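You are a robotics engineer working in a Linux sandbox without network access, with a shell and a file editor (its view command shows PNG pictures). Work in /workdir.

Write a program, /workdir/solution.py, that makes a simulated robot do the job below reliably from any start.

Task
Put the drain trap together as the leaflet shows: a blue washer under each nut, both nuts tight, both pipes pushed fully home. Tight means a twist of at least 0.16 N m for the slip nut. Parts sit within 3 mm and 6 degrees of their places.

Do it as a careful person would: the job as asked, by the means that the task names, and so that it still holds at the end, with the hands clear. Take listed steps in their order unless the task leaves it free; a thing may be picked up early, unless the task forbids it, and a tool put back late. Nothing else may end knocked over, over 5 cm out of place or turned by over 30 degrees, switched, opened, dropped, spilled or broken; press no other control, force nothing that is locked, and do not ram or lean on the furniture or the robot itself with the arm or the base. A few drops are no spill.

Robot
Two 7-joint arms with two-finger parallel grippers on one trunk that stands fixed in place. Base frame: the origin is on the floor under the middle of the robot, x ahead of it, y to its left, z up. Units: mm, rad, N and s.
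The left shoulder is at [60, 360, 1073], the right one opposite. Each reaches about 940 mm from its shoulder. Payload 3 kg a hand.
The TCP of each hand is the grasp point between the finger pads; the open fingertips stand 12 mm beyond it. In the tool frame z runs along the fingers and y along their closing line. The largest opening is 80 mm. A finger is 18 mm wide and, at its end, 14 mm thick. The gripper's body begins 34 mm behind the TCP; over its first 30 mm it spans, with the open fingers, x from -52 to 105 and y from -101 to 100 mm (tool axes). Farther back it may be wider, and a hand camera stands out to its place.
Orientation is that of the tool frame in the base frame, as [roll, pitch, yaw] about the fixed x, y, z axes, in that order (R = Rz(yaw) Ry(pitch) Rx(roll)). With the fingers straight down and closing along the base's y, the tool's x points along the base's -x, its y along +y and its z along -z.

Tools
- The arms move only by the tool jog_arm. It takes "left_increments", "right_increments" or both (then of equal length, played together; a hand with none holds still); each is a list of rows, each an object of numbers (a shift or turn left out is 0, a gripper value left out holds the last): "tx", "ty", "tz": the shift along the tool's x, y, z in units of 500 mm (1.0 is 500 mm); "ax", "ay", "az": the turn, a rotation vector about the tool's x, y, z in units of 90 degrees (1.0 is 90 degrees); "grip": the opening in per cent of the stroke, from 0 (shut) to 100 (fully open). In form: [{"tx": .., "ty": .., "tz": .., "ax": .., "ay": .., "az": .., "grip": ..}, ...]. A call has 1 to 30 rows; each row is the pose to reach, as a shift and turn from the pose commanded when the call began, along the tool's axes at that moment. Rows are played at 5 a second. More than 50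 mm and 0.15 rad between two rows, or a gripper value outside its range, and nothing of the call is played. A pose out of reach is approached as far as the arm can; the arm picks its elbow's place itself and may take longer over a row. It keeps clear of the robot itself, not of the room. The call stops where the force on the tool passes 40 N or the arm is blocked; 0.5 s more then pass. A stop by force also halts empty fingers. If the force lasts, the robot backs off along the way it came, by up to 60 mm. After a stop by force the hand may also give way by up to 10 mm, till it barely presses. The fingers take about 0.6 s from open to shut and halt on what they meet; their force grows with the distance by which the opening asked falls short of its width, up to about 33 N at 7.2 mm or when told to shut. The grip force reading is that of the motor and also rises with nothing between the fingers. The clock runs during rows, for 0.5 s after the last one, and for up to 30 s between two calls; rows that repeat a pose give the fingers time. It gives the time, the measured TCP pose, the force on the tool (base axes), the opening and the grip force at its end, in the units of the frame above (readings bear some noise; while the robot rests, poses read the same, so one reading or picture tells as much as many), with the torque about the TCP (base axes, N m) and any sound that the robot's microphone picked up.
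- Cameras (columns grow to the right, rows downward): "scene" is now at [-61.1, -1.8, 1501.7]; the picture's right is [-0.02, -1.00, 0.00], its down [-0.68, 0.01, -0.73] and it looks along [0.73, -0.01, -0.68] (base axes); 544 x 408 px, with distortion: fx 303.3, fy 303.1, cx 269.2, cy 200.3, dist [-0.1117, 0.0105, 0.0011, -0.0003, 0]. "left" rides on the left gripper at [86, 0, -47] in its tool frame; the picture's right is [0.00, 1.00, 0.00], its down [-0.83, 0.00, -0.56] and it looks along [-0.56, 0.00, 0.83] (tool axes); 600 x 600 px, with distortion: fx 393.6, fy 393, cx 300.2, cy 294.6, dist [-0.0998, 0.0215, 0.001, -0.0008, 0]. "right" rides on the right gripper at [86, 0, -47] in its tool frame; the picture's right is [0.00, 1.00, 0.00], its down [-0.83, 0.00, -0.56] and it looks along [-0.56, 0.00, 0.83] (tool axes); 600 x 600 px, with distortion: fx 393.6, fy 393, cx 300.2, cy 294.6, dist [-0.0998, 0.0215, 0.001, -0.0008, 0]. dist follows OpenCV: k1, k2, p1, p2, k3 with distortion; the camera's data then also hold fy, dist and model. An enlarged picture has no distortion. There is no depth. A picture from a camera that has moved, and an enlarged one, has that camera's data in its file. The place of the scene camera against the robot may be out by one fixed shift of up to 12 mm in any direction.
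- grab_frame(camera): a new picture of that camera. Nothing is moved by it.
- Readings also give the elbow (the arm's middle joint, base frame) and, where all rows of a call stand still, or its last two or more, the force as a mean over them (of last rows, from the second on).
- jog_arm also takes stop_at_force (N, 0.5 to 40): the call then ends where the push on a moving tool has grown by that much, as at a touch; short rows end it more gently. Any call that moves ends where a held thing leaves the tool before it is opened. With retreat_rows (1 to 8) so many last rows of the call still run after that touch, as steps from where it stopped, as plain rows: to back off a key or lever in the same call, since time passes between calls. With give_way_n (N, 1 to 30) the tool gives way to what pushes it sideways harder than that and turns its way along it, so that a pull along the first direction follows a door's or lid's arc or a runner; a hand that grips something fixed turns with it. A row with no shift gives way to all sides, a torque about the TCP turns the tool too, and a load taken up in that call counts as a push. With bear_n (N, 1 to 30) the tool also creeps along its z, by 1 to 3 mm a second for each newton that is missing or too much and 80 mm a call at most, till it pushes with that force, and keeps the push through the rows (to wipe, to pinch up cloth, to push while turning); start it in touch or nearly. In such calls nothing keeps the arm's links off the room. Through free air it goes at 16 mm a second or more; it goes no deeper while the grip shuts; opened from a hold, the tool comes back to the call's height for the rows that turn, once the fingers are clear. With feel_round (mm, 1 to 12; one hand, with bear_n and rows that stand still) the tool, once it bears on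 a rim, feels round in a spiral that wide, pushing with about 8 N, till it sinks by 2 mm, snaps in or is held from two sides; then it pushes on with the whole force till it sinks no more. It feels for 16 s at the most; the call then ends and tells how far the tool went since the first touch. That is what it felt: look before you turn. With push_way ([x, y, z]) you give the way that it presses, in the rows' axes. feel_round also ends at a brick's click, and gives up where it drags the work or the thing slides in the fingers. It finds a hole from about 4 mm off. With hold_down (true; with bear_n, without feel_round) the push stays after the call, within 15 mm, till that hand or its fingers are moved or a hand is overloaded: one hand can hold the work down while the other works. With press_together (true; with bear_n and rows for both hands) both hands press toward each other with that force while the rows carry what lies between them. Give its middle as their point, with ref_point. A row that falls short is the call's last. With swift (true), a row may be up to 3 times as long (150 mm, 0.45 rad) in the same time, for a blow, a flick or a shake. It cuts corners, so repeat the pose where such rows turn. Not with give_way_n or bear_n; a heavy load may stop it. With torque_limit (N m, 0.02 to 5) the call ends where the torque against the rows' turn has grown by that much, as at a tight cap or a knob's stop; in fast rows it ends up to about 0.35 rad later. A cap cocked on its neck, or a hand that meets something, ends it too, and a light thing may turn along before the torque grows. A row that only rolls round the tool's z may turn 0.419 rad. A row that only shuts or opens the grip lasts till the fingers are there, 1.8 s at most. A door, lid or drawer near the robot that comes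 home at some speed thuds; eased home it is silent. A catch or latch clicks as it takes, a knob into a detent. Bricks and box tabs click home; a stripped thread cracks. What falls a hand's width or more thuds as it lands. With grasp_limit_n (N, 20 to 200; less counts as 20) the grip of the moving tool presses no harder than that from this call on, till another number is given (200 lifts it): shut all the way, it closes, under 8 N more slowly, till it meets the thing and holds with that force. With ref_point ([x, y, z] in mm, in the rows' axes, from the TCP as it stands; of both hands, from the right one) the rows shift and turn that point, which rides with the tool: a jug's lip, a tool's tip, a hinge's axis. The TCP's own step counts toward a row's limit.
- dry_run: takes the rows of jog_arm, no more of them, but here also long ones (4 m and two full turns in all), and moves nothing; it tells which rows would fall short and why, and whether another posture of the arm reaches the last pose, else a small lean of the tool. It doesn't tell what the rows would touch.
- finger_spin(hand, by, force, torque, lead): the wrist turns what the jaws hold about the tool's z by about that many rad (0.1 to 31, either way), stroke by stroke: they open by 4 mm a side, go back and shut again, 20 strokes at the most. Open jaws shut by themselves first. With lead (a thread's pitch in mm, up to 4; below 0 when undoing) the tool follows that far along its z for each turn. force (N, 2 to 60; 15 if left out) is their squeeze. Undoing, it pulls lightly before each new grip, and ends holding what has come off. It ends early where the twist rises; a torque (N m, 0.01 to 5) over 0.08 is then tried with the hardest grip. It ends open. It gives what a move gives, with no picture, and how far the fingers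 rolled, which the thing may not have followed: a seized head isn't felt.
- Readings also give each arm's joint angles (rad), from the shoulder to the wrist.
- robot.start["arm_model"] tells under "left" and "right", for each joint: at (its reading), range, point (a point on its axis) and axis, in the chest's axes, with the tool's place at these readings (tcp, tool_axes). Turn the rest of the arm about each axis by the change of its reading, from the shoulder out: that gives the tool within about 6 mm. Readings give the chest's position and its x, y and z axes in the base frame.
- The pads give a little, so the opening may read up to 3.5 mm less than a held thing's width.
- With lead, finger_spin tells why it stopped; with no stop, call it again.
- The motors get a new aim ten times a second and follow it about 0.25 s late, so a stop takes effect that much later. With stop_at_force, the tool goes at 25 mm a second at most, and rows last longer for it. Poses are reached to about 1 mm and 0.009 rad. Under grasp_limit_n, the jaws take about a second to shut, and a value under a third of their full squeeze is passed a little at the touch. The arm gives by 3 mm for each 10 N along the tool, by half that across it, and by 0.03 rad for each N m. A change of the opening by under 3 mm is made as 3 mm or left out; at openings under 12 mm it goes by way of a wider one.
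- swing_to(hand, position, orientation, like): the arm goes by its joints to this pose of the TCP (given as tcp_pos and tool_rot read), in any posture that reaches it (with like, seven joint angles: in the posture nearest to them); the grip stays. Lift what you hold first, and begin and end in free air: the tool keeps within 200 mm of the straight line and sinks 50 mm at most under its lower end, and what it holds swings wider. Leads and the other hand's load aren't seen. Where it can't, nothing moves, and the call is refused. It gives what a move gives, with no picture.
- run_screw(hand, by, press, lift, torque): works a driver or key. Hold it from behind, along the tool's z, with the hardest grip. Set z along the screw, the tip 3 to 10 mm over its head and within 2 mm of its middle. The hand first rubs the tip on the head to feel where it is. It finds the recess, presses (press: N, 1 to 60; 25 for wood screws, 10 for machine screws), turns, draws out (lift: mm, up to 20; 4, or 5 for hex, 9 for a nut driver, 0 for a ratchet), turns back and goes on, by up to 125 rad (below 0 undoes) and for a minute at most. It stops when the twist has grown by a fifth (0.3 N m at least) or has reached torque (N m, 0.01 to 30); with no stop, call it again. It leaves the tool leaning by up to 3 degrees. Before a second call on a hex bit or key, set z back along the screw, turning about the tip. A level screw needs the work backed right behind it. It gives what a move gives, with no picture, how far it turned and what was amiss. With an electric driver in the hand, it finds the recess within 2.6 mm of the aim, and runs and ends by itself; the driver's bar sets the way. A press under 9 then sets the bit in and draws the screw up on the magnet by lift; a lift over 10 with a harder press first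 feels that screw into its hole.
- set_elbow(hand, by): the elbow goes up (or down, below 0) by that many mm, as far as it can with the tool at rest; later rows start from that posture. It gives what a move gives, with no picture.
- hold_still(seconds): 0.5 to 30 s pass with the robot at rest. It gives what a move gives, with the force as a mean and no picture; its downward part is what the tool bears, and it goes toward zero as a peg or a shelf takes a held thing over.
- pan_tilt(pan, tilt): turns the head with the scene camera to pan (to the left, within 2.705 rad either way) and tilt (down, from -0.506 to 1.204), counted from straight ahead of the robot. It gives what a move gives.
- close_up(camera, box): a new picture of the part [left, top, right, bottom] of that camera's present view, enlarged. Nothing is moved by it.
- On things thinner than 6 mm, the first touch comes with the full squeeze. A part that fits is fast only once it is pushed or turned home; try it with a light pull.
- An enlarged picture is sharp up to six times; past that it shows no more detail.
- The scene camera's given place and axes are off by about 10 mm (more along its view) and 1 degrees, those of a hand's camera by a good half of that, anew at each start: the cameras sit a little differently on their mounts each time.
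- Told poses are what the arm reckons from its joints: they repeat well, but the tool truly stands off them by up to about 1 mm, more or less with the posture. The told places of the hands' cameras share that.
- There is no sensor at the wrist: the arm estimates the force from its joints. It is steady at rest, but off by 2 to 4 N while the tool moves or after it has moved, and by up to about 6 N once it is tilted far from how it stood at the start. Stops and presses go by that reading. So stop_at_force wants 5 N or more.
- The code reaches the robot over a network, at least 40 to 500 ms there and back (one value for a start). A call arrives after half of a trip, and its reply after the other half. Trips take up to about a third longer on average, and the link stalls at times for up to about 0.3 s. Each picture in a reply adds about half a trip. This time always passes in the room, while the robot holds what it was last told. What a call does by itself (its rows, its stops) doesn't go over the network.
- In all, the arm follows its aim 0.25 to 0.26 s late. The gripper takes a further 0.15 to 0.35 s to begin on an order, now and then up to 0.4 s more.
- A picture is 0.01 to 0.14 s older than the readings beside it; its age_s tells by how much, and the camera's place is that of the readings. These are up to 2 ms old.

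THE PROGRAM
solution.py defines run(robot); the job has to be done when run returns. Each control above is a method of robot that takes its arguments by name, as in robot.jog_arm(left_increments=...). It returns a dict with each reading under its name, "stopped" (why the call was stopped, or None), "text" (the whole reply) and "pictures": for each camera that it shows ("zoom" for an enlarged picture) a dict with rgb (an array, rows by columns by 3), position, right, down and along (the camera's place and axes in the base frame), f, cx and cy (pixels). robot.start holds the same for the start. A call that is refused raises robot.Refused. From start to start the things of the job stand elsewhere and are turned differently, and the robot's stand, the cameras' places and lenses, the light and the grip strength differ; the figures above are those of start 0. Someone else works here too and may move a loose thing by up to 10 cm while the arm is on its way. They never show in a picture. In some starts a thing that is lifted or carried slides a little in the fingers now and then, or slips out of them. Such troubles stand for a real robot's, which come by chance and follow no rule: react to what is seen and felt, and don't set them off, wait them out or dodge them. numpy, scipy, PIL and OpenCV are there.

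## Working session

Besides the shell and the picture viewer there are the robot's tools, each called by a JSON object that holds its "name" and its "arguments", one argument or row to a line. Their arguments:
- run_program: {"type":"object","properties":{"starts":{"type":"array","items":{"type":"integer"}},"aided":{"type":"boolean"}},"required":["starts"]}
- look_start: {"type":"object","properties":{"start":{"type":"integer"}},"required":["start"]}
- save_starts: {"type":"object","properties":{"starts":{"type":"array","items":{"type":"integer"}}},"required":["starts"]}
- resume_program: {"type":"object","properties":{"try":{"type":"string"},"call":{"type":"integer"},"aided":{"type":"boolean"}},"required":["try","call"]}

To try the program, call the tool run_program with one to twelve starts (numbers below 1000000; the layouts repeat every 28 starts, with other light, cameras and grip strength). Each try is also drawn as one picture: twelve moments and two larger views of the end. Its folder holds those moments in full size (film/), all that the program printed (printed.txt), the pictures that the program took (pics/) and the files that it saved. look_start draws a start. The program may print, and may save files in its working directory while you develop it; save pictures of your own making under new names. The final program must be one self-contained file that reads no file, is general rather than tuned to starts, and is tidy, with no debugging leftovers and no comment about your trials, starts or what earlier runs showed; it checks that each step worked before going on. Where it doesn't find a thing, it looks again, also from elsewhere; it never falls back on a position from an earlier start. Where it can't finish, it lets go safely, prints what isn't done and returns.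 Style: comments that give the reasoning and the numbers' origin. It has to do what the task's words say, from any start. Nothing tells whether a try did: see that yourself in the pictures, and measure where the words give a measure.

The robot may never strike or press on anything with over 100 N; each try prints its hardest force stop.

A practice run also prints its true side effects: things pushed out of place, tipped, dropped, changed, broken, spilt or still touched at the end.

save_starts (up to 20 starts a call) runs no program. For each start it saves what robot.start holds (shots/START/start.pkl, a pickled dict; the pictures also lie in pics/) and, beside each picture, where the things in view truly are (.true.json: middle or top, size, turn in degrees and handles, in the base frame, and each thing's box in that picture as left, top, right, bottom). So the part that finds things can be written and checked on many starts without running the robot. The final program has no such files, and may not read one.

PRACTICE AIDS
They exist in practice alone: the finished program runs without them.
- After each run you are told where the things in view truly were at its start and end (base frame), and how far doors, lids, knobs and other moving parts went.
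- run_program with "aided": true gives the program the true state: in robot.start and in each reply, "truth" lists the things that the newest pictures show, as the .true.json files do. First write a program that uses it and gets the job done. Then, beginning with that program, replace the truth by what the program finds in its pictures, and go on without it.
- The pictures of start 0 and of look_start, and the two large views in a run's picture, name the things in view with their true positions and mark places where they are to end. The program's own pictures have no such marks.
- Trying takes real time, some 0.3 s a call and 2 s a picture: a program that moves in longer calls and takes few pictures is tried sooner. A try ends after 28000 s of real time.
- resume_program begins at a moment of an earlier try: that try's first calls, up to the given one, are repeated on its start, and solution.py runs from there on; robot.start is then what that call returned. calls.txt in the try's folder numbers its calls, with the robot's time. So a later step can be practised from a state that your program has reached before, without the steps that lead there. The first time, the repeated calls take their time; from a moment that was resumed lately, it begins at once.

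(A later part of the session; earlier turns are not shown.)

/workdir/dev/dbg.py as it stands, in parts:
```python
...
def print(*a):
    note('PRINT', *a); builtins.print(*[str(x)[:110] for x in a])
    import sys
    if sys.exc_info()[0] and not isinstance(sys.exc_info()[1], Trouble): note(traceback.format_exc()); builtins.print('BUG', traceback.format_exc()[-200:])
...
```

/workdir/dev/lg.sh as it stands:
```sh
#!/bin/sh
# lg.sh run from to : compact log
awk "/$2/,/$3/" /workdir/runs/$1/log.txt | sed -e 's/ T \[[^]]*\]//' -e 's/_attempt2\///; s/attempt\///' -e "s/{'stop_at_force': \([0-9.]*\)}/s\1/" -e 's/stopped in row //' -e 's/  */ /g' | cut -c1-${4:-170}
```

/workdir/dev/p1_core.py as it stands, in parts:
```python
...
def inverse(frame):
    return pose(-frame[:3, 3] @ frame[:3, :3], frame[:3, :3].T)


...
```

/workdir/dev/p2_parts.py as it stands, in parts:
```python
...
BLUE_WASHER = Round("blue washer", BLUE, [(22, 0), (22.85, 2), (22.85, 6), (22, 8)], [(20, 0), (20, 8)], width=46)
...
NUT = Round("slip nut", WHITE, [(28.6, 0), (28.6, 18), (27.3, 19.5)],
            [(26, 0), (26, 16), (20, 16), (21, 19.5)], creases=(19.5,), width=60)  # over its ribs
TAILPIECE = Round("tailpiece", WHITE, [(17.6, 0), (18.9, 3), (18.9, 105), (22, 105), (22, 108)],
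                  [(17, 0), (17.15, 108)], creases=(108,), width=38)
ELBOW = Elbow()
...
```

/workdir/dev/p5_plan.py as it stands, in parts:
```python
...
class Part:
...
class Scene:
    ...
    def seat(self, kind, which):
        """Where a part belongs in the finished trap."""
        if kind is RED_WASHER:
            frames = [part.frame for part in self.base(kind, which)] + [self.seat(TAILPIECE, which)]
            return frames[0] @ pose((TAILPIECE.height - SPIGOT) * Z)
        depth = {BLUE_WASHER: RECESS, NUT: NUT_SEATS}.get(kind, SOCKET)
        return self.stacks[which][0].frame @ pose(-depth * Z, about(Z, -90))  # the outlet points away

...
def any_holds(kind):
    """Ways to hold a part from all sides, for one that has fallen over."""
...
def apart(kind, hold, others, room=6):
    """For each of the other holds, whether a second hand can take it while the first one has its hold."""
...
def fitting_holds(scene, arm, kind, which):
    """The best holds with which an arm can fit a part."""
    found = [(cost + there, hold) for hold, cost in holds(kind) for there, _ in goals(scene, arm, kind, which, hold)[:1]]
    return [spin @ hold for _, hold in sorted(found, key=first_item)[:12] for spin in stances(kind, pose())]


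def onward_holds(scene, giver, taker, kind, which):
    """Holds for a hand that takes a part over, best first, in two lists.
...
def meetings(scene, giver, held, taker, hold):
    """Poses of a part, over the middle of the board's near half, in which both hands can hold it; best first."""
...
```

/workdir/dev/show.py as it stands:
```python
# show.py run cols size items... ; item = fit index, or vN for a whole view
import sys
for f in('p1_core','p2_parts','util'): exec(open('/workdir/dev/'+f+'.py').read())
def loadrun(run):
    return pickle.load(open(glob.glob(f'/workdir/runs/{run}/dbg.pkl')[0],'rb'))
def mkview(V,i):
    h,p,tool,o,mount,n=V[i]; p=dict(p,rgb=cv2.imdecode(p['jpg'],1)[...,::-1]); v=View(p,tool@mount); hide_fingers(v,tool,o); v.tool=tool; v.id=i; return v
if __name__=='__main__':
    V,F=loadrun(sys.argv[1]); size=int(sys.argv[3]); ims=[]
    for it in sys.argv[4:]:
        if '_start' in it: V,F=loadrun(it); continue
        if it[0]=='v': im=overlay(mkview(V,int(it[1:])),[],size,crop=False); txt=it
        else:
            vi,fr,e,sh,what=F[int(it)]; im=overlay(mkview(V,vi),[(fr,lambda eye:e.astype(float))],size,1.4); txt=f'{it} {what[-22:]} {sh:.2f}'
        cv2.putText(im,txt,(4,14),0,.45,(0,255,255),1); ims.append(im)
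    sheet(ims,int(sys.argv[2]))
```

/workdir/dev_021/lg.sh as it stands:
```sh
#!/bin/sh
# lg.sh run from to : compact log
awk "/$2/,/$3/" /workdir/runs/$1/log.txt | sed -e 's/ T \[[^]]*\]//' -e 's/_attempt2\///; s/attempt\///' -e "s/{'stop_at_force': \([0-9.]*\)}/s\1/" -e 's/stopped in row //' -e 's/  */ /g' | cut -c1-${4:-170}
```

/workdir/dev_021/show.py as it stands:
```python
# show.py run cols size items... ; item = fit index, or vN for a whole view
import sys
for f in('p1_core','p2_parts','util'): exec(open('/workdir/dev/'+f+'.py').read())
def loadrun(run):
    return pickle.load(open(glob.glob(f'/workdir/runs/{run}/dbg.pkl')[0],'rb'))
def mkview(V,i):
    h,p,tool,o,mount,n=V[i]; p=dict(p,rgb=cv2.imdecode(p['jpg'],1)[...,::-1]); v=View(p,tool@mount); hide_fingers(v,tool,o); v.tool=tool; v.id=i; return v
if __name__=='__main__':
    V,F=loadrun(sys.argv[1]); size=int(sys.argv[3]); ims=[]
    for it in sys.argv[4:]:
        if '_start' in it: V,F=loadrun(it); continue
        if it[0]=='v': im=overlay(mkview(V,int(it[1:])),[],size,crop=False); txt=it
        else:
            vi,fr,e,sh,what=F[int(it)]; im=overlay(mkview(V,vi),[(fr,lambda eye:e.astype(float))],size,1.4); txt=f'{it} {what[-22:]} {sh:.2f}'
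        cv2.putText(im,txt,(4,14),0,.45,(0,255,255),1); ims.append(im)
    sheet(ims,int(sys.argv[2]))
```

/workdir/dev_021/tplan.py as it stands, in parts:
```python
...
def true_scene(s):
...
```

{"name": "run_program", "arguments": {
  "starts": [48,49,51,55,56,38,44,41,42,43,45,47],
  "aided": true
}}

```text
start 48: the program ran to its end; ended at 741 s after 308 calls; force stops 0; side effects: none; picture: runs/028_start48/film.png
truly, at the start (base frame, mm): slip washer middle [668.0, 25.0, 770.0], turned -90.0 degrees; slip washer middle [668.0, -195.0, 770.0], turned -90.0 degrees; flanged tailpiece middle [722.0, 203.0, 794.0], turned -166.0 degrees; outlet elbow middle [813.0, -285.0, 815.0], turned -90.0 degrees; flange washer middle [628.0, -96.0, 764.0], turned -80.0 degrees; slip nut middle [619.0, 105.0, 768.0], turned 104.0 degrees; slip nut middle [732.0, -274.0, 768.0], turned 9.0 degrees; trap bend middle [793.0, -85.0, 832.0], turned -90.0 degrees; trap board middle [743.0, -85.0, 789.0], turned -90.0 degrees
truly, at the end (base frame, mm): slip washer middle [793.0, -130.0, 877.0], turned -72.0 degrees; flanged tailpiece middle [794.0, -40.0, 930.0], turned 174.0 degrees; outlet elbow middle [793.0, -170.0, 902.0], turned -90.0 degrees; flange washer middle [793.0, -40.0, 982.0], turned -85.0 degrees; slip nut middle [793.0, -130.0, 875.0], turned 104.0 degrees; slip nut middle [793.0, -40.0, 905.0], turned 24.0 degrees
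the blue washer does not sit right at the high mouth
from near by, the blue washer sits right after all
the slip nut is no longer where it was seen
(let fall on purpose: outlet elbow)
The trap is together.

start 49: the program ran to its end; ended at 813 s after 326 calls; force stops 0; side effects: none; picture: runs/028_start49/film.png
truly, at the start (base frame, mm): slip washer middle [668.0, 125.0, 770.0], turned -90.0 degrees; slip washer middle [668.0, -95.0, 770.0], turned -90.0 degrees; flanged tailpiece middle [792.0, 303.0, 794.0], turned -34.0 degrees; outlet elbow middle [813.0, -185.0, 815.0], turned -90.0 degrees; flange washer middle [600.0, 221.0, 764.0], turned 73.0 degrees; slip nut middle [882.0, 103.0, 768.0], turned 98.0 degrees; slip nut middle [747.0, -159.0, 768.0], turned -5.0 degrees; trap bend middle [793.0, 15.0, 832.0], turned -90.0 degrees
truly, at the end (base frame, mm): slip washer middle [793.0, 60.0, 907.0], turned -85.0 degrees; slip washer middle [793.0, -30.0, 877.0], turned -90.0 degrees; flanged tailpiece middle [793.0, 61.0, 930.0], turned -47.0 degrees; outlet elbow middle [794.0, -71.0, 902.0], turned -90.0 degrees; flange washer middle [793.0, 61.0, 982.0], turned 62.0 degrees; slip nut middle [793.0, 60.0, 905.0], turned 74.0 degrees; slip nut middle [793.0, -30.0, 875.0], turned 22.0 degrees
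the blue washer does not sit right at the low mouth
from near by, the blue washer sits right after all
(let fall on purpose: outlet elbow)
the outlet elbow lies the other way round
The trap is together.

start 51: the program ran to its end; ended at 608 s after 256 calls; force stops 0; side effects: none; picture: runs/028_start51/film.png
truly, at the start (base frame, mm): slip washer middle [668.0, 125.0, 770.0], turned -90.0 degrees; slip washer middle [668.0, -95.0, 770.0], turned -90.0 degrees; flanged tailpiece middle [741.0, 250.0, 812.0], turned 87.0 degrees; outlet elbow middle [813.0, -185.0, 815.0], turned -90.0 degrees; flange washer middle [707.0, 47.0, 764.0], turned 18.0 degrees; slip nut middle [583.0, 27.0, 763.0], turned 157.0 degrees; slip nut middle [749.0, -146.0, 768.0], turned 179.0 degrees; trap bend middle [793.0, 15.0, 832.0], turned -90.0 degrees; trap board middle [743.0, 15.0, 789.0], turned -90.0 degrees
truly, at the end (base frame, mm): slip washer middle [794.0, 59.0, 907.0], turned -90.0 degrees; slip washer middle [793.0, -29.0, 877.0], turned -90.0 degrees; flanged tailpiece middle [916.0, -78.0, 771.0], turned 47.0 degrees; outlet elbow middle [813.0, -185.0, 815.0], turned -90.0 degrees; flange washer middle [707.0, 47.0, 764.0], turned 18.0 degrees; slip nut middle [793.0, -30.0, 875.0], turned 27.0 degrees; slip nut middle [793.0, 60.0, 905.0], turned -162.0 degrees
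(let fall on purpose: tailpiece)
no grasp reaches the tailpiece
no grasp reaches the tailpiece
no grasp reaches the tailpiece
no grasp reaches the tailpiece
no grasp reaches the tailpiece
no grasp reaches the tailpiece
Giving up: 7 attempts failed
Not done: fit the tailpiece at the high mouth
Not done: fit the outlet elbow at the low mouth
Not done: fit the red washer at the high mouth
Not done: align the outlet elbow at the low mouth

start 55: the program ran to its end; ended at 663 s after 317 calls; force stops 0; side effects: none; picture: runs/028_start55/film.png
truly, at the start (base frame, mm): slip washer middle [668.0, 175.0, 770.0], turned -90.0 degrees; slip washer middle [668.0, -45.0, 770.0], turned -90.0 degrees; flanged tailpiece middle [737.0, 293.0, 812.0], turned 0.0 degrees; outlet elbow middle [813.0, -135.0, 815.0], turned -90.0 degrees; flange washer middle [877.0, 25.0, 764.0], turned -15.0 degrees; slip nut middle [619.0, 285.0, 768.0], turned 78.0 degrees; slip nut middle [722.0, -122.0, 768.0], turned 81.0 degrees; trap bend middle [793.0, 65.0, 832.0], turned -90.0 degrees; trap board middle [743.0, 65.0, 789.0], turned -90.0 degrees
truly, at the end (base frame, mm): flanged tailpiece middle [793.0, 110.0, 930.0], turned -17.0 degrees; outlet elbow middle [793.0, -20.0, 902.0], turned -90.0 degrees; flange washer middle [793.0, 110.0, 982.0], turned -29.0 degrees; slip nut middle [793.0, 20.0, 875.0], turned 39.0 degrees; slip nut middle [793.0, 110.0, 905.0], turned 65.0 degrees
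(let fall on purpose: outlet elbow)
the outlet elbow lies the other way round
The trap is together.

start 56: the program ran to its end; ended at 585 s after 266 calls; force stops 0; side effects: none; picture: runs/028_start56/film.png
truly, at the start (base frame, mm): slip washer middle [668.0, 125.0, 770.0], turned -90.0 degrees; slip washer middle [668.0, -95.0, 770.0], turned -90.0 degrees; flanged tailpiece middle [844.0, 198.0, 812.0], turned -80.0 degrees; outlet elbow middle [813.0, -185.0, 815.0], turned -90.0 degrees; flange washer middle [607.0, 224.0, 764.0], turned 95.0 degrees; slip nut middle [678.0, 225.0, 768.0], turned -90.0 degrees; slip nut middle [738.0, -182.0, 768.0], turned -122.0 degrees; trap bend middle [793.0, 15.0, 832.0], turned -90.0 degrees; trap board middle [743.0, 15.0, 789.0], turned -90.0 degrees
truly, at the end (base frame, mm): slip washer middle [793.0, 60.0, 907.0], turned -90.0 degrees; slip washer middle [793.0, -30.0, 877.0], turned -95.0 degrees; flanged tailpiece middle [793.0, 60.0, 930.0], turned -91.0 degrees; outlet elbow middle [794.0, -70.0, 902.0], turned -90.0 degrees; flange washer middle [793.0, 60.0, 982.0], turned 89.0 degrees; slip nut middle [793.0, 60.0, 905.0], turned -96.0 degrees; slip nut middle [793.0, -30.0, 875.0], turned -83.0 degrees
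(let fall on purpose: outlet elbow)
The trap is together.

start 38: the program ran to its end; ended at 426 s after 187 calls; force stops 0; side effects: none; picture: runs/028_start38/film.png
truly, at the start (base frame, mm): slip washer middle [668.0, 125.0, 770.0], turned -90.0 degrees; slip washer middle [668.0, -95.0, 770.0], turned -90.0 degrees; flanged tailpiece middle [796.0, 343.0, 761.0], turned 169.0 degrees; outlet elbow middle [813.0, -185.0, 815.0], turned -90.0 degrees; flange washer middle [602.0, -186.0, 764.0], turned -23.0 degrees; slip nut middle [584.0, 130.0, 764.0], turned -87.0 degrees; slip nut middle [678.0, -195.0, 768.0], turned -90.0 degrees; trap bend middle [793.0, 15.0, 832.0], turned -90.0 degrees; trap board middle [743.0, 15.0, 789.0], turned -90.0 degrees
truly, at the end (base frame, mm): slip washer middle [792.0, 49.0, 919.0], turned -85.0 degrees; slip washer middle [793.0, -35.0, 878.0], turned -93.0 degrees; flanged tailpiece middle [796.0, 343.0, 761.0], turned 169.0 degrees; outlet elbow middle [813.0, -185.0, 815.0], turned -90.0 degrees; flange washer middle [602.0, -186.0, 764.0], turned -23.0 degrees; slip nut middle [583.0, 130.0, 764.0], turned -87.0 degrees; slip nut middle [790.0, -23.0, 878.0], turned -80.0 degrees
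the right hand did not get through: stopped in row 2 (right hand): the held thing left the tool; the commanded
the slip nut is on its thread already
the nut is not seen on the low mouth
the nut is not seen on the low mouth
the nut is not seen on the low mouth
the nut is not seen on the low mouth
the nut is not seen on the low mouth
the nut is not seen on the low mouth
the nut is not seen on the low mouth
Giving up: 7 attempts failed
Not done: tighten the slip nut at the low mouth
Not done: fit the slip nut at the high mouth
Not done: tighten the slip nut at the high mouth
Not done: fit the tailpiece at the high mouth
Not done: fit the outlet elbow at the low mouth
Not done: fit the red washer at the high mouth
Not done: align the outlet elbow at the low mouth

start 44: the program ran to its end; ended at 764 s after 323 calls; force stops 0; side effects: none; picture: runs/028_start44/film.png
truly, at the start (base frame, mm): slip washer middle [668.0, 25.0, 770.0], turned -90.0 degrees; slip washer middle [668.0, -195.0, 770.0], turned -90.0 degrees; flanged tailpiece middle [741.0, 252.0, 761.0], turned 175.0 degrees; outlet elbow middle [813.0, -285.0, 815.0], turned -90.0 degrees; flange washer middle [645.0, 94.0, 764.0], turned -155.0 degrees; slip nut middle [581.0, 6.0, 763.0], turned 20.0 degrees; slip nut middle [706.0, -290.0, 768.0], turned -4.0 degrees; trap bend middle [793.0, -85.0, 832.0], turned -90.0 degrees; trap board middle [743.0, -85.0, 789.0], turned -90.0 degrees
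truly, at the end (base frame, mm): flanged tailpiece middle [793.0, -41.0, 930.0], turned -26.0 degrees; outlet elbow middle [793.0, -171.0, 902.0], turned -90.0 degrees; flange washer middle [793.0, -40.0, 982.0], turned -176.0 degrees; slip nut middle [793.0, -40.0, 905.0], turned -130.0 degrees; slip nut middle [793.0, -130.0, 875.0], turned 28.0 degrees
(let fall on purpose: tailpiece)
(let fall on purpose: outlet elbow)
The trap is together.

start 41: the program ran to its end; ended at 650 s after 322 calls; force stops 0; side effects: none; picture: runs/028_start41/film.png
truly, at the start (base frame, mm): slip washer middle [668.0, 175.0, 770.0], turned -90.0 degrees; slip washer middle [668.0, -45.0, 770.0], turned -90.0 degrees; flanged tailpiece middle [715.0, 314.0, 812.0], turned -139.0 degrees; outlet elbow middle [813.0, -135.0, 815.0], turned -90.0 degrees; flange washer middle [697.0, 83.0, 764.0], turned 76.0 degrees; slip nut middle [599.0, 187.0, 768.0], turned -96.0 degrees; slip nut middle [739.0, -159.0, 768.0], turned 151.0 degrees
truly, at the end (base frame, mm): slip washer middle [794.0, 110.0, 907.0], turned -97.0 degrees; slip washer middle [793.0, 20.0, 877.0], turned -105.0 degrees; flanged tailpiece middle [794.0, 111.0, 930.0], turned -156.0 degrees; outlet elbow middle [792.0, -20.0, 902.0], turned -90.0 degrees; flange washer middle [794.0, 111.0, 982.0], turned 47.0 degrees; slip nut middle [793.0, 20.0, 875.0], turned -124.0 degrees; slip nut middle [793.0, 110.0, 905.0], turned 148.0 degrees
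(let fall on purpose: outlet elbow)
The trap is together.

start 42: the program ran to its end; ended at 597 s after 279 calls; force stops 0; side effects: none; picture: runs/028_start42/film.png
truly, at the start (base frame, mm): slip washer middle [668.0, 125.0, 770.0], turned -90.0 degrees; slip washer middle [668.0, -95.0, 770.0], turned -90.0 degrees; flanged tailpiece middle [771.0, 152.0, 812.0], turned 60.0 degrees; outlet elbow middle [813.0, -185.0, 815.0], turned -90.0 degrees; flange washer middle [666.0, 60.0, 764.0], turned -172.0 degrees; slip nut middle [678.0, 225.0, 768.0], turned -90.0 degrees; slip nut middle [730.0, -202.0, 768.0], turned -111.0 degrees
truly, at the end (base frame, mm): slip washer middle [794.0, 60.0, 907.0], turned -68.0 degrees; slip washer middle [793.0, -30.0, 877.0], turned -93.0 degrees; flanged tailpiece middle [794.0, 60.0, 930.0], turned 63.0 degrees; outlet elbow middle [794.0, -71.0, 902.0], turned -90.0 degrees; flange washer middle [794.0, 60.0, 982.0], turned -167.0 degrees; slip nut middle [793.0, 60.0, 905.0], turned -90.0 degrees; slip nut middle [793.0, -30.0, 875.0], turned -84.0 degrees
(let fall on purpose: outlet elbow)
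The trap is together.

start 43: the program ran to its end; ended at 1634 s after 460 calls; force stops 0; side effects: wall elbow on the floor; picture: runs/028_start43/film.png
truly, at the start (base frame, mm): slip washer middle [668.0, 125.0, 770.0], turned -90.0 degrees; slip washer middle [668.0, -95.0, 770.0], turned -90.0 degrees; flanged tailpiece middle [766.0, 303.0, 794.0], turned -79.0 degrees; outlet elbow middle [813.0, -185.0, 815.0], turned -90.0 degrees; flange washer middle [621.0, -14.0, 764.0], turned 72.0 degrees; slip nut middle [654.0, 210.0, 768.0], turned 27.0 degrees; slip nut middle [712.0, -198.0, 768.0], turned 167.0 degrees; trap bend middle [793.0, 15.0, 832.0], turned -90.0 degrees; trap board middle [743.0, 15.0, 789.0], turned -90.0 degrees
truly, at the end (base frame, mm): slip washer middle [793.0, -30.0, 877.0], turned -91.0 degrees; flanged tailpiece middle [794.0, 60.0, 930.0], turned -98.0 degrees; outlet elbow middle [611.0, 182.0, 19.0], turned 125.0 degrees; flange washer middle [629.0, -44.0, 764.0], turned 127.0 degrees; slip nut middle [793.0, 60.0, 905.0], turned 26.0 degrees; slip nut middle [793.0, -30.0, 875.0], turned -166.0 degrees
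(let fall on purpose: tailpiece)
(let fall on purpose: outlet elbow)
the other hand can't take the outlet elbow over
no outlet elbow was found
no outlet elbow was found
no outlet elbow was found
no outlet elbow was found
no outlet elbow was found
Giving up: 7 attempts failed
Not done: fit the outlet elbow at the low mouth
Not done: fit the red washer at the high mouth
Not done: align the outlet elbow at the low mouth

start 45: the program ran to its end; ended at 604 s after 283 calls; force stops 0; side effects: none; picture: runs/028_start45/film.png
truly, at the start (base frame, mm): slip washer middle [668.0, 125.0, 770.0], turned -90.0 degrees; slip washer middle [668.0, -95.0, 770.0], turned -90.0 degrees; flanged tailpiece middle [794.0, 303.0, 794.0], turned 106.0 degrees; outlet elbow middle [813.0, -185.0, 815.0], turned -90.0 degrees; flange washer middle [578.0, -110.0, 754.0], turned -52.0 degrees; slip nut middle [582.0, 225.0, 763.0], turned -67.0 degrees; slip nut middle [730.0, -198.0, 768.0], turned 124.0 degrees
truly, at the end (base frame, mm): slip washer middle [794.0, 60.0, 907.0], turned -87.0 degrees; slip washer middle [793.0, -30.0, 877.0], turned -90.0 degrees; flanged tailpiece middle [793.0, 60.0, 930.0], turned 95.0 degrees; outlet elbow middle [793.0, -70.0, 902.0], turned -90.0 degrees; flange washer middle [793.0, 60.0, 982.0], turned 113.0 degrees; slip nut middle [793.0, 60.0, 905.0], turned 167.0 degrees; slip nut middle [793.0, -30.0, 875.0], turned 153.0 degrees
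(let fall on purpose: outlet elbow)
The trap is together.

start 47: the program ran to its end; ended at 659 s after 318 calls; force stops 0; side effects: none; picture: runs/028_start47/film.png
truly, at the start (base frame, mm): slip washer middle [668.0, 225.0, 770.0], turned -90.0 degrees; slip washer middle [668.0, 5.0, 770.0], turned -90.0 degrees; flanged tailpiece middle [819.0, 406.0, 794.0], turned 122.0 degrees; outlet elbow middle [813.0, -85.0, 815.0], turned -90.0 degrees; flange washer middle [640.0, 118.0, 764.0], turned -94.0 degrees; slip nut middle [678.0, 325.0, 768.0], turned -90.0 degrees; slip nut middle [719.0, -105.0, 768.0], turned -63.0 degrees; trap bend middle [793.0, 115.0, 832.0], turned -90.0 degrees
truly, at the end (base frame, mm): slip washer middle [793.0, 160.0, 907.0], turned -93.0 degrees; slip washer middle [793.0, 70.0, 877.0], turned -95.0 degrees; flanged tailpiece middle [794.0, 160.0, 930.0], turned 105.0 degrees; outlet elbow middle [793.0, 30.0, 902.0], turned -90.0 degrees; flange washer middle [794.0, 160.0, 982.0], turned -93.0 degrees; slip nut middle [793.0, 70.0, 875.0], turned 176.0 degrees; slip nut middle [793.0, 160.0, 905.0], turned -45.0 degrees
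the left hand did not get through: stopped in row 7 (left hand): the held thing left the tool; the commanded p
the left hand did not get through: stopped in row 4 (left hand): the held thing left the tool; the commanded p
(let fall on purpose: outlet elbow)
The trap is together.
```

```bash
cd /workdir/dev; ./lg.sh 028_start38 "STEP.*fit slip nut low" "PRINT the nut is not seen" 190 | sed 's/ E \[[^]]*\]//' | head -70
```

```text
STEP 56 fit slip nut low real 217
 57 107.6 can_reach/make_room/park/move l [459.8, 429.9, 1113.3] y0.2 t0.2 F [1.4, -3.3, -1.0] o 77.8 0.1 
 59 111.9 pick/_xtravel/travel/move r [676.2, -193.7, 825.0] y13.8 t9.8 F [1.9, -0.1, 0.6] o 77.8 0.1 
 fit 18 view 22 slip_nut [ 678.01 -195.15 758.12] d [-0.11 -0.47 -0.22] axis [-0.21 -0.01] yaw 3.8 share 0.95
 61 113.7 fit/take/pick/move r [678.2, -196.0, 795.7] y13.8 t9.8 F [2.2, 0.3, -1.6] o 77.8 0.1 
 fit 19 view 23 slip_nut [ 677.87 -195.36 757.87] d [-0.11 -0.21 -0.25] axis [-0.01 0.04] yaw 3.8 share 0.95
 63 115.6 fit/take/pick/feel r s7.0 [677.2, -194.9, 774.4] y13.8 t9.8 F [3.0, -1.0, 0.4] o 77.8 0.1 
 64 116.8 fit/take/pick/grip r [677.2, -194.9, 774.4] y13.8 t9.8 F [3.1, -1.1, 0.4] o 58.2 33.4 
 65 118.4 pick/lift/rise/move r [677.7, -195.1, 824.7] y13.8 t9.8 F [2.8, 3.1, -1.1] o 57.4 33.1 
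 TRUE slip nut [679.0, -195.0, 806.0] yaw -88.0 tilt 5 [793.0, 819.0]
 fit 20 view 24 slip_nut [ 677.38 -195.2 807.91] d [-0.99 0.36 -0.26] axis [2.52 0.04] yaw 3.8 share 0.23
 fit 21 view 24 slip_nut [ 681.91 -194.77 799.63] d [ 3.54 0.78 -8.54] axis [-21.63 -4.07] yaw 2.7 share 0.27
 fit 22 view 24 slip_nut [ 680.7 -194.66 800.48] d [ 2.33 0.9 -7.69] axis [-18.86 -4.6 ] yaw 3.0 share 0.27
 fit 23 view 24 slip_nut [ 678.33 -196.15 796.21] d [ -0.03 -0.59 -11.96] axis [-2.64 3.85] yaw 3.6 share 0.68
 fit 24 view 24 slip_nut [ 678.66 -195.98 796.23] d [ 0.3 -0.42 -11.94] axis [-1.83 4.29] yaw 3.7 share 0.91
 68 122.5 lower/_xtravel/travel/move r [792.9, -31.8, 949.2] y19.6 t10.2 F [2.5, 0.2, -0.7] o 57.4 32.5 
 TRUE slip nut [793.0, -30.0, 931.0] yaw -82.0 tilt 0 [921.0, 941.0]
 fit 25 view 25 slip_nut [792.71 -30.52 920.66] d [ 0.07 0.01 -0.06] axis [0.3 0.03] yaw 9.9 share 0.90
 fit 26 view 25 slip_nut [792.73 -30.51 920.66] d [ 0.08 0.01 -0.07] axis [0.3 0.02] yaw 9.4 share 0.92
 fit 27 view 25 mouth+blue_washer [793.36 -30.89 875.6 ] d [ 0.28 -0.86 -0.21] axis [0. 0.] yaw 0.1 share 0.75
 70 124.7 fit/insert/lower/move r [793.4, -32.0, 930.1] y20.1 t10.2 F [2.3, 0.8, -0.1] o 57.4 32.4 
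 TRUE slip nut [793.0, -30.0, 911.0] yaw -81.0 tilt 3 [899.0, 923.0]
 fit 28 view 26 slip_nut [792.6 -30.29 900.71] d [-0.62 0.42 -0.85] axis [ 2.63 -1.4 ] yaw 9.8 share 0.92
 fit 29 view 26 mouth+blue_washer [793.73 -30.35 875.03] d [ 0.38 0.54 -0.77] axis [0. 0.] yaw 0.1 share 0.69
 72 126.9 fit/insert/lower/move r [793.5, -31.4, 914.0] y20.7 t11.1 F [2.3, -0.2, 1.4] o 56.9 32.7 
 TRUE slip nut [794.0, -30.0, 893.0] yaw -80.0 tilt 3 [881.0, 904.0]
 fit 30 view 27 slip_nut [792.44 -31.12 884.55] d [-1.53 -0.76 -0.02] axis [0.9 0.03] yaw 10.1 share 0.61
 fit 31 view 27 slip_nut [793.83 -29.53 882.97] d [-0.14 0.83 -1.6 ] axis [ 1.1 -2.89] yaw 10.0 share 0.90
 74 128.8 fit/insert/lower/move r [793.0, -30.6, 913.8] y20.9 t10.7 F [2.0, -0.6, -0.2] o 45.8 0.0 STOP 2 (right hand): the held thing left the tool; the commanded 
 TRUE slip nut [791.0, -22.0, 877.0] yaw -80.0 tilt 38 [849.0, 905.0]
PRINT the right hand did not get through: 2 (right hand): the held thing left the tool; the commanded pose is now the measured one
 75 129.9 let_go/grip r [793.0, -30.7, 913.7] y20.9 t10.7 F [2.1, -0.8, -0.2] o 55.8 0.1 
 76 131.5 let_go/rise/move r [792.9, -30.8, 963.3] y20.9 t10.7 F [0.9, 0.3, 0.1] o 55.8 0.1 
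 77 135.3 survey/_xtravel/travel/move r [623.9, -185.8, 1138.6] y15.1 t0.2 F [3.2, -0.9, -2.5] o 79.8 0.0 
 79 138.7 survey/_xtravel/travel/move l [624.0, 214.9, 1136.6] y-14.8 t0.1 F [-0.9, -1.4, 0.5] o 77.8 0.1 
 81 142.0 survey/_xtravel/travel/move l [762.7, 305.3, 1098.4] y-69.8 t0.2 F [2.2, -2.7, -0.5] o 77.8 0.1 
 83 145.4 survey/_xtravel/travel/move r [764.5, -275.3, 1097.0] y70.0 t0.2 F [0.7, 2.2, 0.5] o 79.8 0.1 
find_parts [28, 29, 30, 31] 14s
 outlet elbow [ 813.77 -177.86 826.61] [ 0. -0.05 1. ]
 tailpiece [796.53 343.41 760.49] [0.07 1. 0.04]
 red washer [ 602.98 -186.45 764.88] [-0. -0.01 1. ]
 slip nut [584. 129.17 763.05] [-0.51 0. 0.86]
 slip nut [791.46 -22.99 876.38] [-0.19 0.61 0.77]
SEAT False slip nut low [-1.38 -0.44 4.21] tilt 39.8
 85 169.4 can_reach/make_room/park/move l [459.7, 429.1, 1113.3] y-0.0 t0.2 F [1.3, -1.2, 0.3] o 77.8 0.1 
 87 172.9 pick/_xtravel/travel/move r [780.7, -17.1, 936.3] y94.8 t10.4 F [2.7, 0.6, 1.5] o 75.8 0.0 
 fit 32 view 32 slip_nut [793. -28.52 869.27] d [-0.29 0.45 0.38] axis [-10.47 34.07] yaw 5.1 share 0.98
 89 174.4 fit/take/pick/move r [784.7, -16.6, 909.1] y94.7 t9.6 F [2.6, -0.4, 0.6] o 75.8 0.0 
 fit 33 view 33 slip_nut [792.63 -28.8 869.33] d [-0.37 -0.28 0.05] axis [-10.48 34.09] yaw 5.1 share 0.97
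SEAT False slip nut low [-1.55 -1.11 4.64] tilt 38.5
 91 176.4 fit/take/pick/feel r s7.0 [788.8, -16.1, 889.0] y94.7 t9.6 F [2.3, -0.8, 1.1] o 75.8 0.0 
 92 177.6 fit/take/pick/grip r [788.7, -16.1, 889.0] y94.8 t9.6 F [2.2, -0.9, 1.2] o 58.0 33.3 
 TRUE slip washer [794.0, 59.0, 907.0] yaw -85.0 tilt 0 [903.0, 911.0]
 TRUE trap bend [794.0, 15.0, 832.0] yaw -90.0 tilt 0 [758.0, 906.0]
 93 179.1 pick/lift/rise/move r [779.9, -16.9, 937.6] y94.7 t9.6 F [2.0, 0.6, -1.7] o 57.9 32.9 
 TRUE slip washer [786.0, 56.0, 917.0] yaw -85.0 tilt 5 [911.0, 924.0]
 TRUE slip washer [788.0, -32.0, 882.0] yaw -94.0 tilt 5 [875.0, 889.0]
 TRUE slip nut [782.0, -23.0, 925.0] yaw -80.0 tilt 38 [897.0, 953.0]
 TRUE trap bend [791.0, 15.0, 840.0] yaw -90.0 tilt 5 [760.0, 919.0]
 fit 34 view 34 mouth+blue_washer [788.98 -33.23 882.36] d [-4.76 -2.88 6.68] axis [0. 0.] yaw 0.1 share 0.42
 95 183.6 take/pick/lift/feel r s11.0 [788.2, -17.1, 893.6] y94.7 t9.6 F [2.0, 0.4, 0.4] o 57.9 32.4 STOP 18 (right hand): the force on the tool changed by as much 
 TRUE slip washer [792.0, 49.0, 919.0] yaw -85.0 tilt 8 [912.0, 927.0]
 TRUE slip washer [793.0, -35.0, 878.0] yaw -92.0 tilt 8 [870.0, 885.0]
 TRUE slip nut [791.0, -23.0, 881.0] yaw -80.0 tilt 38 [853.0, 909.0]
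 TRUE trap bend [793.0, 15.0, 839.0] yaw -89.0 tilt 8 [756.0, 922.0]
 96 184.7 pick/lift/release/grip r [788.4, -16.9, 894.0] y94.7 t9.6 F [2.4, 1.0, 1.4] o 75.9 0.0 
 TRUE slip nut [790.0, -23.0, 878.0] yaw -80.0 tilt 40 [849.0, 906.0]
 97 186.3 lift/release/rise/move r [780.1, -17.8, 942.3] y94.7 t9.6 F [2.3, -1.2, -0.5] o 75.9 0.0 
PRINT the slip nut is on its thread already
SEAT True slip nut low [0. 0. 7.] tilt 0.0
```

```bash
cd /workdir/dev && python3 show.py 028_start38 4 320 v23 v24 v25 v27 v32 v33 v34 v35
```

```text
(no output)
```

View /workdir/pics/m.png

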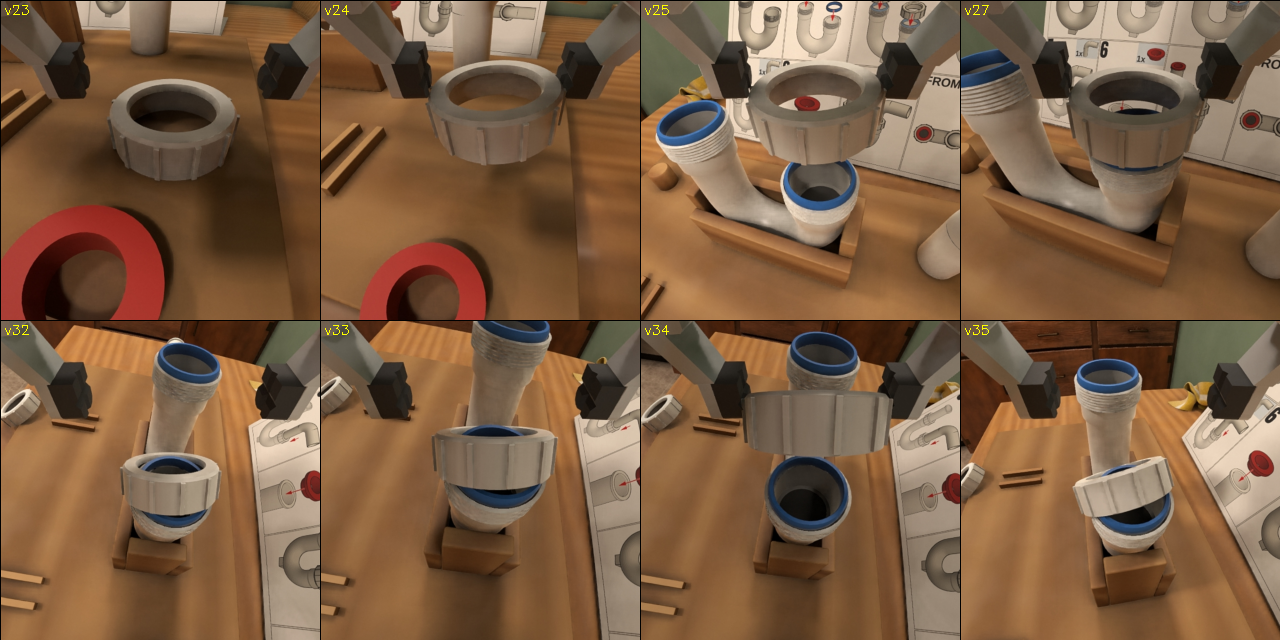

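```bash
cd /workdir/dev && ./lg.sh 028_start43 "DROP outlet" "PRINT no outlet" 200 | sed 's/ E \[[^]]*\]//' | grep -v "survey" | head -60
```

```text
DROP outlet elbow 8 9
 242 502.0 fit/insert/lower/_xtravel r [793.9, -90.6, 1023.7] y89.8 t15.2 F [-1.2, -1.7, 1.6] o 43.6 0.0 
 TRUE outlet elbow [730.0, -153.0, 781.0] yaw 4.0 tilt 95 [756.0, 805.0]
 243 503.2 insert/lower/_xtravel/grip r [793.8, -90.7, 1023.8] y89.8 t15.2 F [-1.2, -1.8, 1.7] o 46.6 0.0 
PRINT (let fall on purpose: outlet elbow)
 244 507.0 let_go/grip r [793.8, -90.7, 1023.8] y89.8 t15.2 F [-1.2, -1.6, 1.7] o 56.6 0.0 
 245 508.6 let_go/rise/move r [794.2, -91.4, 1074.1] y89.8 t15.2 F [0.4, -1.1, 0.3] o 56.6 0.0 
find_parts [59, 60, 61, 62] 17s
 outlet elbow [ 719.71 -162.47 779.6 ] [-1. -0.07 0.02]
 red washer [621.3 -14.25 763.81] [-0.01 -0. 1. ]
 255 543.9 pick/_xtravel/travel/move r [737.4, -195.3, 830.3] y3.5 t4.4 F [0.2, -0.5, 1.8] o 53.6 0.1 
 fit 63 view 63 outlet_elbow [ 792.08 -186.48 776.49] d [0.51 0.96 0.45] axis [-57.12 -4.45] yaw 94.5 share 1.00
 fit 64 view 63 outlet_elbow [687.89 -97.68 785.28] d [ 0.03 0.05 -0.11] axis [ 4.38 -56.9 ] yaw 4.4 share 1.00
 257 545.7 fit/take/pick/move r [737.0, -193.4, 799.9] y4.2 t5.1 F [0.5, -1.1, 0.5] o 53.6 0.0 
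 fit 65 view 64 outlet_elbow [ 791.94 -186.64 776.66] d [-0.14 -0.16 0.17] axis [-57.12 -4.53] yaw 94.5 share 1.00
 259 547.5 fit/take/pick/feel r s7.0 [737.2, -191.1, 779.8] y4.2 t5.1 F [-0.9, -1.2, 3.0] o 53.6 0.0 
 260 548.7 fit/take/pick/grip r [737.2, -191.1, 779.8] y4.2 t5.1 F [-0.8, -1.2, 2.9] o 36.8 39.4 
 TRUE outlet elbow [730.0, -153.0, 781.0] yaw 4.0 tilt 96 [756.0, 805.0]
 261 550.3 pick/lift/rise/move r [737.3, -195.5, 829.2] y4.2 t5.1 F [-0.8, 0.3, -0.9] o 36.8 38.7 
 TRUE outlet elbow [730.0, -158.0, 830.0] yaw 4.0 tilt 96 [806.0, 855.0]
 TRUE outlet elbow [730.0, -157.0, 830.0] yaw 4.0 tilt 96 [806.0, 855.0]
 fit 66 view 65 outlet_elbow [ 792.06 -190.93 825.95] d [ 0.02 0.11 -0.12] axis [-57.12 -4.48] yaw 94.5 share 0.98
 263 554.9 <genexpr>/hand_over/park/move l [460.8, 430.3, 1113.9] y-0.1 t0.2 F [1.3, 0.0, -0.1] o 80.0 0.0 
 265 561.0 hand_over/_xtravel/travel/move r [622.8, 8.5, 1039.5] y68.3 t78.8 F [2.2, -2.3, 0.3] o 36.8 38.9 
 TRUE outlet elbow [585.0, 13.0, 1048.0] yaw 27.0 tilt 109 [973.0, 1123.0]
 267 562.9 hand_over/_xtravel/travel/move r [620.8, 8.5, 1038.6] y68.3 t78.8 F [2.7, -1.9, 0.8] o 36.8 39.2 
 TRUE outlet elbow [583.0, 13.0, 1047.0] yaw 27.0 tilt 109 [972.0, 1122.0]
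 268 569.0 take/<genexpr>/hand_over/move l [631.8, 148.8, 1100.8] y-66.8 t78.5 F [0.2, -0.7, -1.3] o 54.0 0.1 
 fit 67 view 66 outlet_elbow [ 639.8 21.03 1088.67] d [-0.03 -0.1 -0.12] axis [-19.72 -9.8 ] yaw 174.8 share 0.98
 270 571.3 take/<genexpr>/hand_over/move l [633.1, 61.2, 1082.2] y-67.4 t78.6 F [0.5, 0.6, -2.2] o 54.0 0.1 
 271 573.7 take/<genexpr>/hand_over/feel l s11.0 [635.1, 21.6, 1075.7] y-67.2 t78.5 F [1.4, 2.7, -2.0] o 54.0 0.0 
 272 574.9 take/<genexpr>/hand_over/grip l [635.2, 21.7, 1075.7] y-67.4 t78.6 F [1.6, 2.4, -2.0] o 36.2 38.9 
 273 575.9 take/<genexpr>/hand_over/grip r [620.7, 8.5, 1038.7] y68.3 t78.8 F [1.3, -1.8, 0.5] o 53.6 0.0 
 274 578.3 take/<genexpr>/hand_over/move r [617.5, -119.3, 1064.1] y68.3 t78.8 F [2.5, 0.7, 0.0] o 53.6 0.2 
 fit 68 view 67 outlet_elbow [ 640.17 20.23 1088.29] d [ 0.47 -0.7 -0.28] axis [-19.55 -10.1 ] yaw 174.3 share 0.96
 276 580.9 <genexpr>/hand_over/park/move/tuck_in r {'hand': 'right', 'by': 300} [617.5, -119.3, 1064.1] y68.3 t78.8 F [1.5, 0.4, 0.2] o 53.6 0.1 ['right hand out of reach, ap
 TRUE outlet elbow [583.0, 14.0, 1047.0] yaw 27.0 tilt 109 [971.0, 1122.0]
 277 586.5 <genexpr>/hand_over/park/move r [459.9, -430.1, 1113.6] y0.2 t0.1 F [-0.8, 1.3, 2.0] o 79.6 0.0 
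 cannot follow right [ 633.98 -25.62 1091.11] y201 t52 slack 203 right hand would fall short: row 8, 9 (row 8: joint 7 at its end (1 is at the shoulder); short by 2.0 mm and 0.332 rad; another posture
 cannot follow right [ 622.12 -25.62 1091.05] y211 t57 slack 250 right hand would fall short: row 7, 8 (row 7: joint 7 at its end (1 is at the shoulder); short by 3.0 mm and 0.436 rad; another posture
 cannot follow right [ 645.14 -25.62 1087.12] y191 t53 slack 154 right hand would fall short: row 7, 8 (row 7: joint 7 at its end (1 is at the shoulder); short by 7.0 mm and 0.733 rad; another posture
 286 593.0 hand_over/_xtravel/travel/move l [645.0, 55.4, 1028.0] y41.4 t64.7 F [0.5, -0.8, 1.3] o 36.2 39.1 
 TRUE outlet elbow [629.0, 10.0, 1065.0] yaw 52.0 tilt 162 [1002.0, 1127.0]
 287 600.1 take/<genexpr>/hand_over/move r [525.1, -221.1, 1133.2] y153.4 t44.8 F [-0.9, -2.2, 0.6] o 53.6 0.0 
 288 604.0 take/<genexpr>/hand_over/move r [553.6, -128.1, 1141.6] y221.4 t64.7 F [1.1, -0.3, 2.4] o 53.6 0.0 
 fit 69 view 68 outlet_elbow [ 655.88 63.67 1025.74] d [ 0.27 -0.19 -0.15] axis [-34.82 -45.47] yaw -32.8 share 0.84
 290 605.7 take/<genexpr>/hand_over/move/tuck_in r {'hand': 'right', 'by': 300} [553.6, -128.1, 1141.6] y221.4 t64.7 F [1.0, -0.4, 2.4] o 53.6 0.1 ['right hand out of reach, 
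 291 607.5 take/<genexpr>/hand_over/move r [592.3, -56.7, 1104.4] y221.5 t64.6 F [1.7, -2.0, 1.5] o 53.6 0.1 
 TRUE outlet elbow [630.0, 11.0, 1065.0] yaw 52.0 tilt 162 [1002.0, 1127.0]
 292 609.9 take/<genexpr>/hand_over/feel r s11.0 [610.6, -25.6, 1087.3] y221.5 t64.6 F [0.6, -3.3, 2.1] o 53.6 0.1 
 293 611.1 take/<genexpr>/hand_over/grip r [610.6, -25.7, 1087.2] y221.5 t64.6 F [0.4, -3.5, 2.2] o 37.2 39.0 
 TRUE outlet elbow [630.0, 10.0, 1065.0] yaw 53.0 tilt 162 [1002.0, 1127.0]
 294 612.3 take/<genexpr>/hand_over/grip l [645.3, 55.6, 1027.9] y41.5 t64.7 F [2.4, -0.2, -0.4] o 54.2 0.0 
 TRUE outlet elbow [630.0, 10.0, 1064.0] yaw 53.0 tilt 162 [1002.0, 1127.0]
 295 614.6 take/<genexpr>/hand_over/move l [587.8, 158.3, 1083.5] y41.5 t64.7 F [1.7, 0.2, -2.3] o 54.2 0.0 
 fit 70 view 69 outlet_elbow [ 655.76 65.54 1026.52] d [-0.32 1.68 0.78] axis [-34.68 -45.6 ] yaw -33.8 share 0.81
 fit 71 view 69 outlet_elbow [ 622.19 -28.47 1121.15] d [ 0.13 -0.1 0.49] axis [-14.9 9.33] yaw 53.2 share 0.95
 297 621.2 <genexpr>/hand_over/park/move l [460.7, 430.2, 1114.9] y-0.0 t0.3 F [1.2, 1.0, -1.1] o 80.0 0.1 
PRINT the other hand can't take the outlet elbow over
 298 622.5 let_go/lift/rise/move/tuck_in r {'hand': 'right', 'by': 300} [610.8, -25.6, 1087.2] y221.5 t64.6 F [0.8, -2.1, 2.7] o 37.2 39.2 ['right hand out of reach, approach
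```

```bash
cd /workdir/dev && export OMP_NUM_THREADS=1; ./lg.sh 028_start43 "PRINT the other hand" "PRINT no outlet" 200 | sed 's/ E \[[^]]*\]//' | grep -v "survey" | head -20; cat > tsw.py <<'E'
exec(open('tsim.py').read().split("if __name__=='__main__':\n    for")[0])
sc,arms=true_scene(15)
for k,w in((BLUE_WASHER,'low'),(BLUE_WASHER,'high'),(NUT,'low'),(NUT,'high'),(TAILPIECE,'high')): sc.stacks[w].append(Part(k,sc.seat(k,w)))
sc.loose=[]; L,R=arms
ON=onward_holds(sc,R,L,ELBOW,'low'); print([len(o) for o in ON])
for h in fitting_holds(sc,R,ELBOW,'low'):
    held=inverse(ELBOW.swap)@h
    out=[]
    for hs in ON:
        ok=hs[apart(ELBOW,held,hs)]
        out.append((len(ok),[len(meetings(sc,R,held,L,x)) for x in ok[:24]]))
    A=any_holds(ELBOW); print(out,apart(ELBOW,held,A).sum(),len(A))
E
python3 tsw.py
```

```text
PRINT the other hand can't take the outlet elbow over
 298 622.5 let_go/lift/rise/move/tuck_in r {'hand': 'right', 'by': 300} [610.8, -25.6, 1087.2] y221.5 t64.6 F [0.8, -2.1, 2.7] o 37.2 39.2 ['right hand out of reach, approach
 299 624.1 let_go/lift/rise/move r [621.6, -34.9, 1132.2] y221.3 t65.0 F [1.3, -1.7, -1.1] o 37.2 38.7 
 TRUE outlet elbow [641.0, 1.0, 1110.0] yaw 53.0 tilt 162 [1048.0, 1172.0]
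 cannot follow right [643.05 45.04 865.25] y0 t15 slack 138 right hand would fall short: row 8, 9, 10 (row 8: joint 1, 5 at its end (1 is at the shoulder); short by 14.0 mm and 2.95 rad; another postu
 cannot follow right [642.93 65.04 877.39] y0 t0 slack 86 right hand would fall short: row 8, 9, 10 (row 8: joint 2, 7 at its end (1 is at the shoulder); short by 10.0 mm and 2.147 rad; another postur
 cannot follow right [643.29 5.05 869.34] y0 t40 slack -13 right hand would fall short: row 7, 8, 9, 10 (row 7: joint 2, 7 at its end (1 is at the shoulder); short by 12.0 mm and 2.513 rad; no clear p
 cannot follow right [642.93 65.04 880.81] y0 t20 slack 23 right hand would fall short: row 7, 8, 9, 10 (row 7: joint 2, 7 at its end (1 is at the shoulder); short by 12.0 mm and 2.513 rad; another po
 304 625.6 put_back/_xtravel/travel/move/tuck_in r {'hand': 'right', 'by': 300} [621.9, -35.0, 1131.9] y221.2 t65.0 F [1.4, -1.7, 0.5] o 37.2 39.2 ['right hand out of reach, 
 305 632.2 put_back/_xtravel/travel/move r [636.9, 21.5, 978.6] y64.0 t25.8 F [1.1, -1.2, 1.9] o 37.2 38.7 
 TRUE outlet elbow [654.0, 36.0, 937.0] yaw -36.0 tilt 91 [877.0, 998.0]
 306 635.6 put_back/_xtravel/travel/move r [643.2, 45.3, 915.2] y0.1 t15.3 F [-0.8, -2.0, 1.5] o 37.2 38.7 
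 TRUE outlet elbow [658.0, 44.0, 870.0] yaw -177.0 tilt 100 [804.0, 937.0]
 307 640.0 let_go/put_back/feel r s7.0 [643.1, 45.7, 867.6] y-0.0 t15.8 F [-0.4, -0.1, 2.1] o 37.2 38.8 STOP 19 (right hand): the force on the tool changed by as much as was 
 TRUE outlet elbow [659.0, 45.0, 823.0] yaw -176.0 tilt 99 [758.0, 889.0]
 308 641.2 let_go/put_back/release/grip r [643.1, 45.7, 867.6] y-0.0 t15.8 F [-0.2, -0.1, 1.5] o 70.0 0.0 
 TRUE outlet elbow [520.0, 11.0, 743.0] yaw 67.0 tilt 62 [696.0, 790.0]
 TRUE flange washer [629.0, -44.0, 764.0] yaw 127.0 tilt 0 [758.0, 771.0]
 309 642.8 put_back/release/rise/move r [643.0, 45.8, 917.6] y-0.0 t15.8 F [0.2, -0.8, -0.5] o 70.0 0.1 ['heard: thud, thud']
 TRUE outlet elbow [611.0, 182.0, 19.0] yaw 125.0 tilt 90 [0.0, 38.0]
[0, 491]
[(0, []), (0, [])] 444 1078
[(0, []), (0, [])] 443 1078
[(0, []), (0, [])] 443 1078
[(0, []), (0, [])] 416 1078
[(0, []), (0, [])] 418 1078
[(0, []), (0, [])] 426 1078
[(0, []), (0, [])] 432 1078
[(0, []), (0, [])] 407 1078
[(0, []), (0, [])] 422 1078
[(0, []), (0, [])] 426 1078
[(0, []), (0, [])] 376 1078
[(0, []), (0, [])] 381 1078
```

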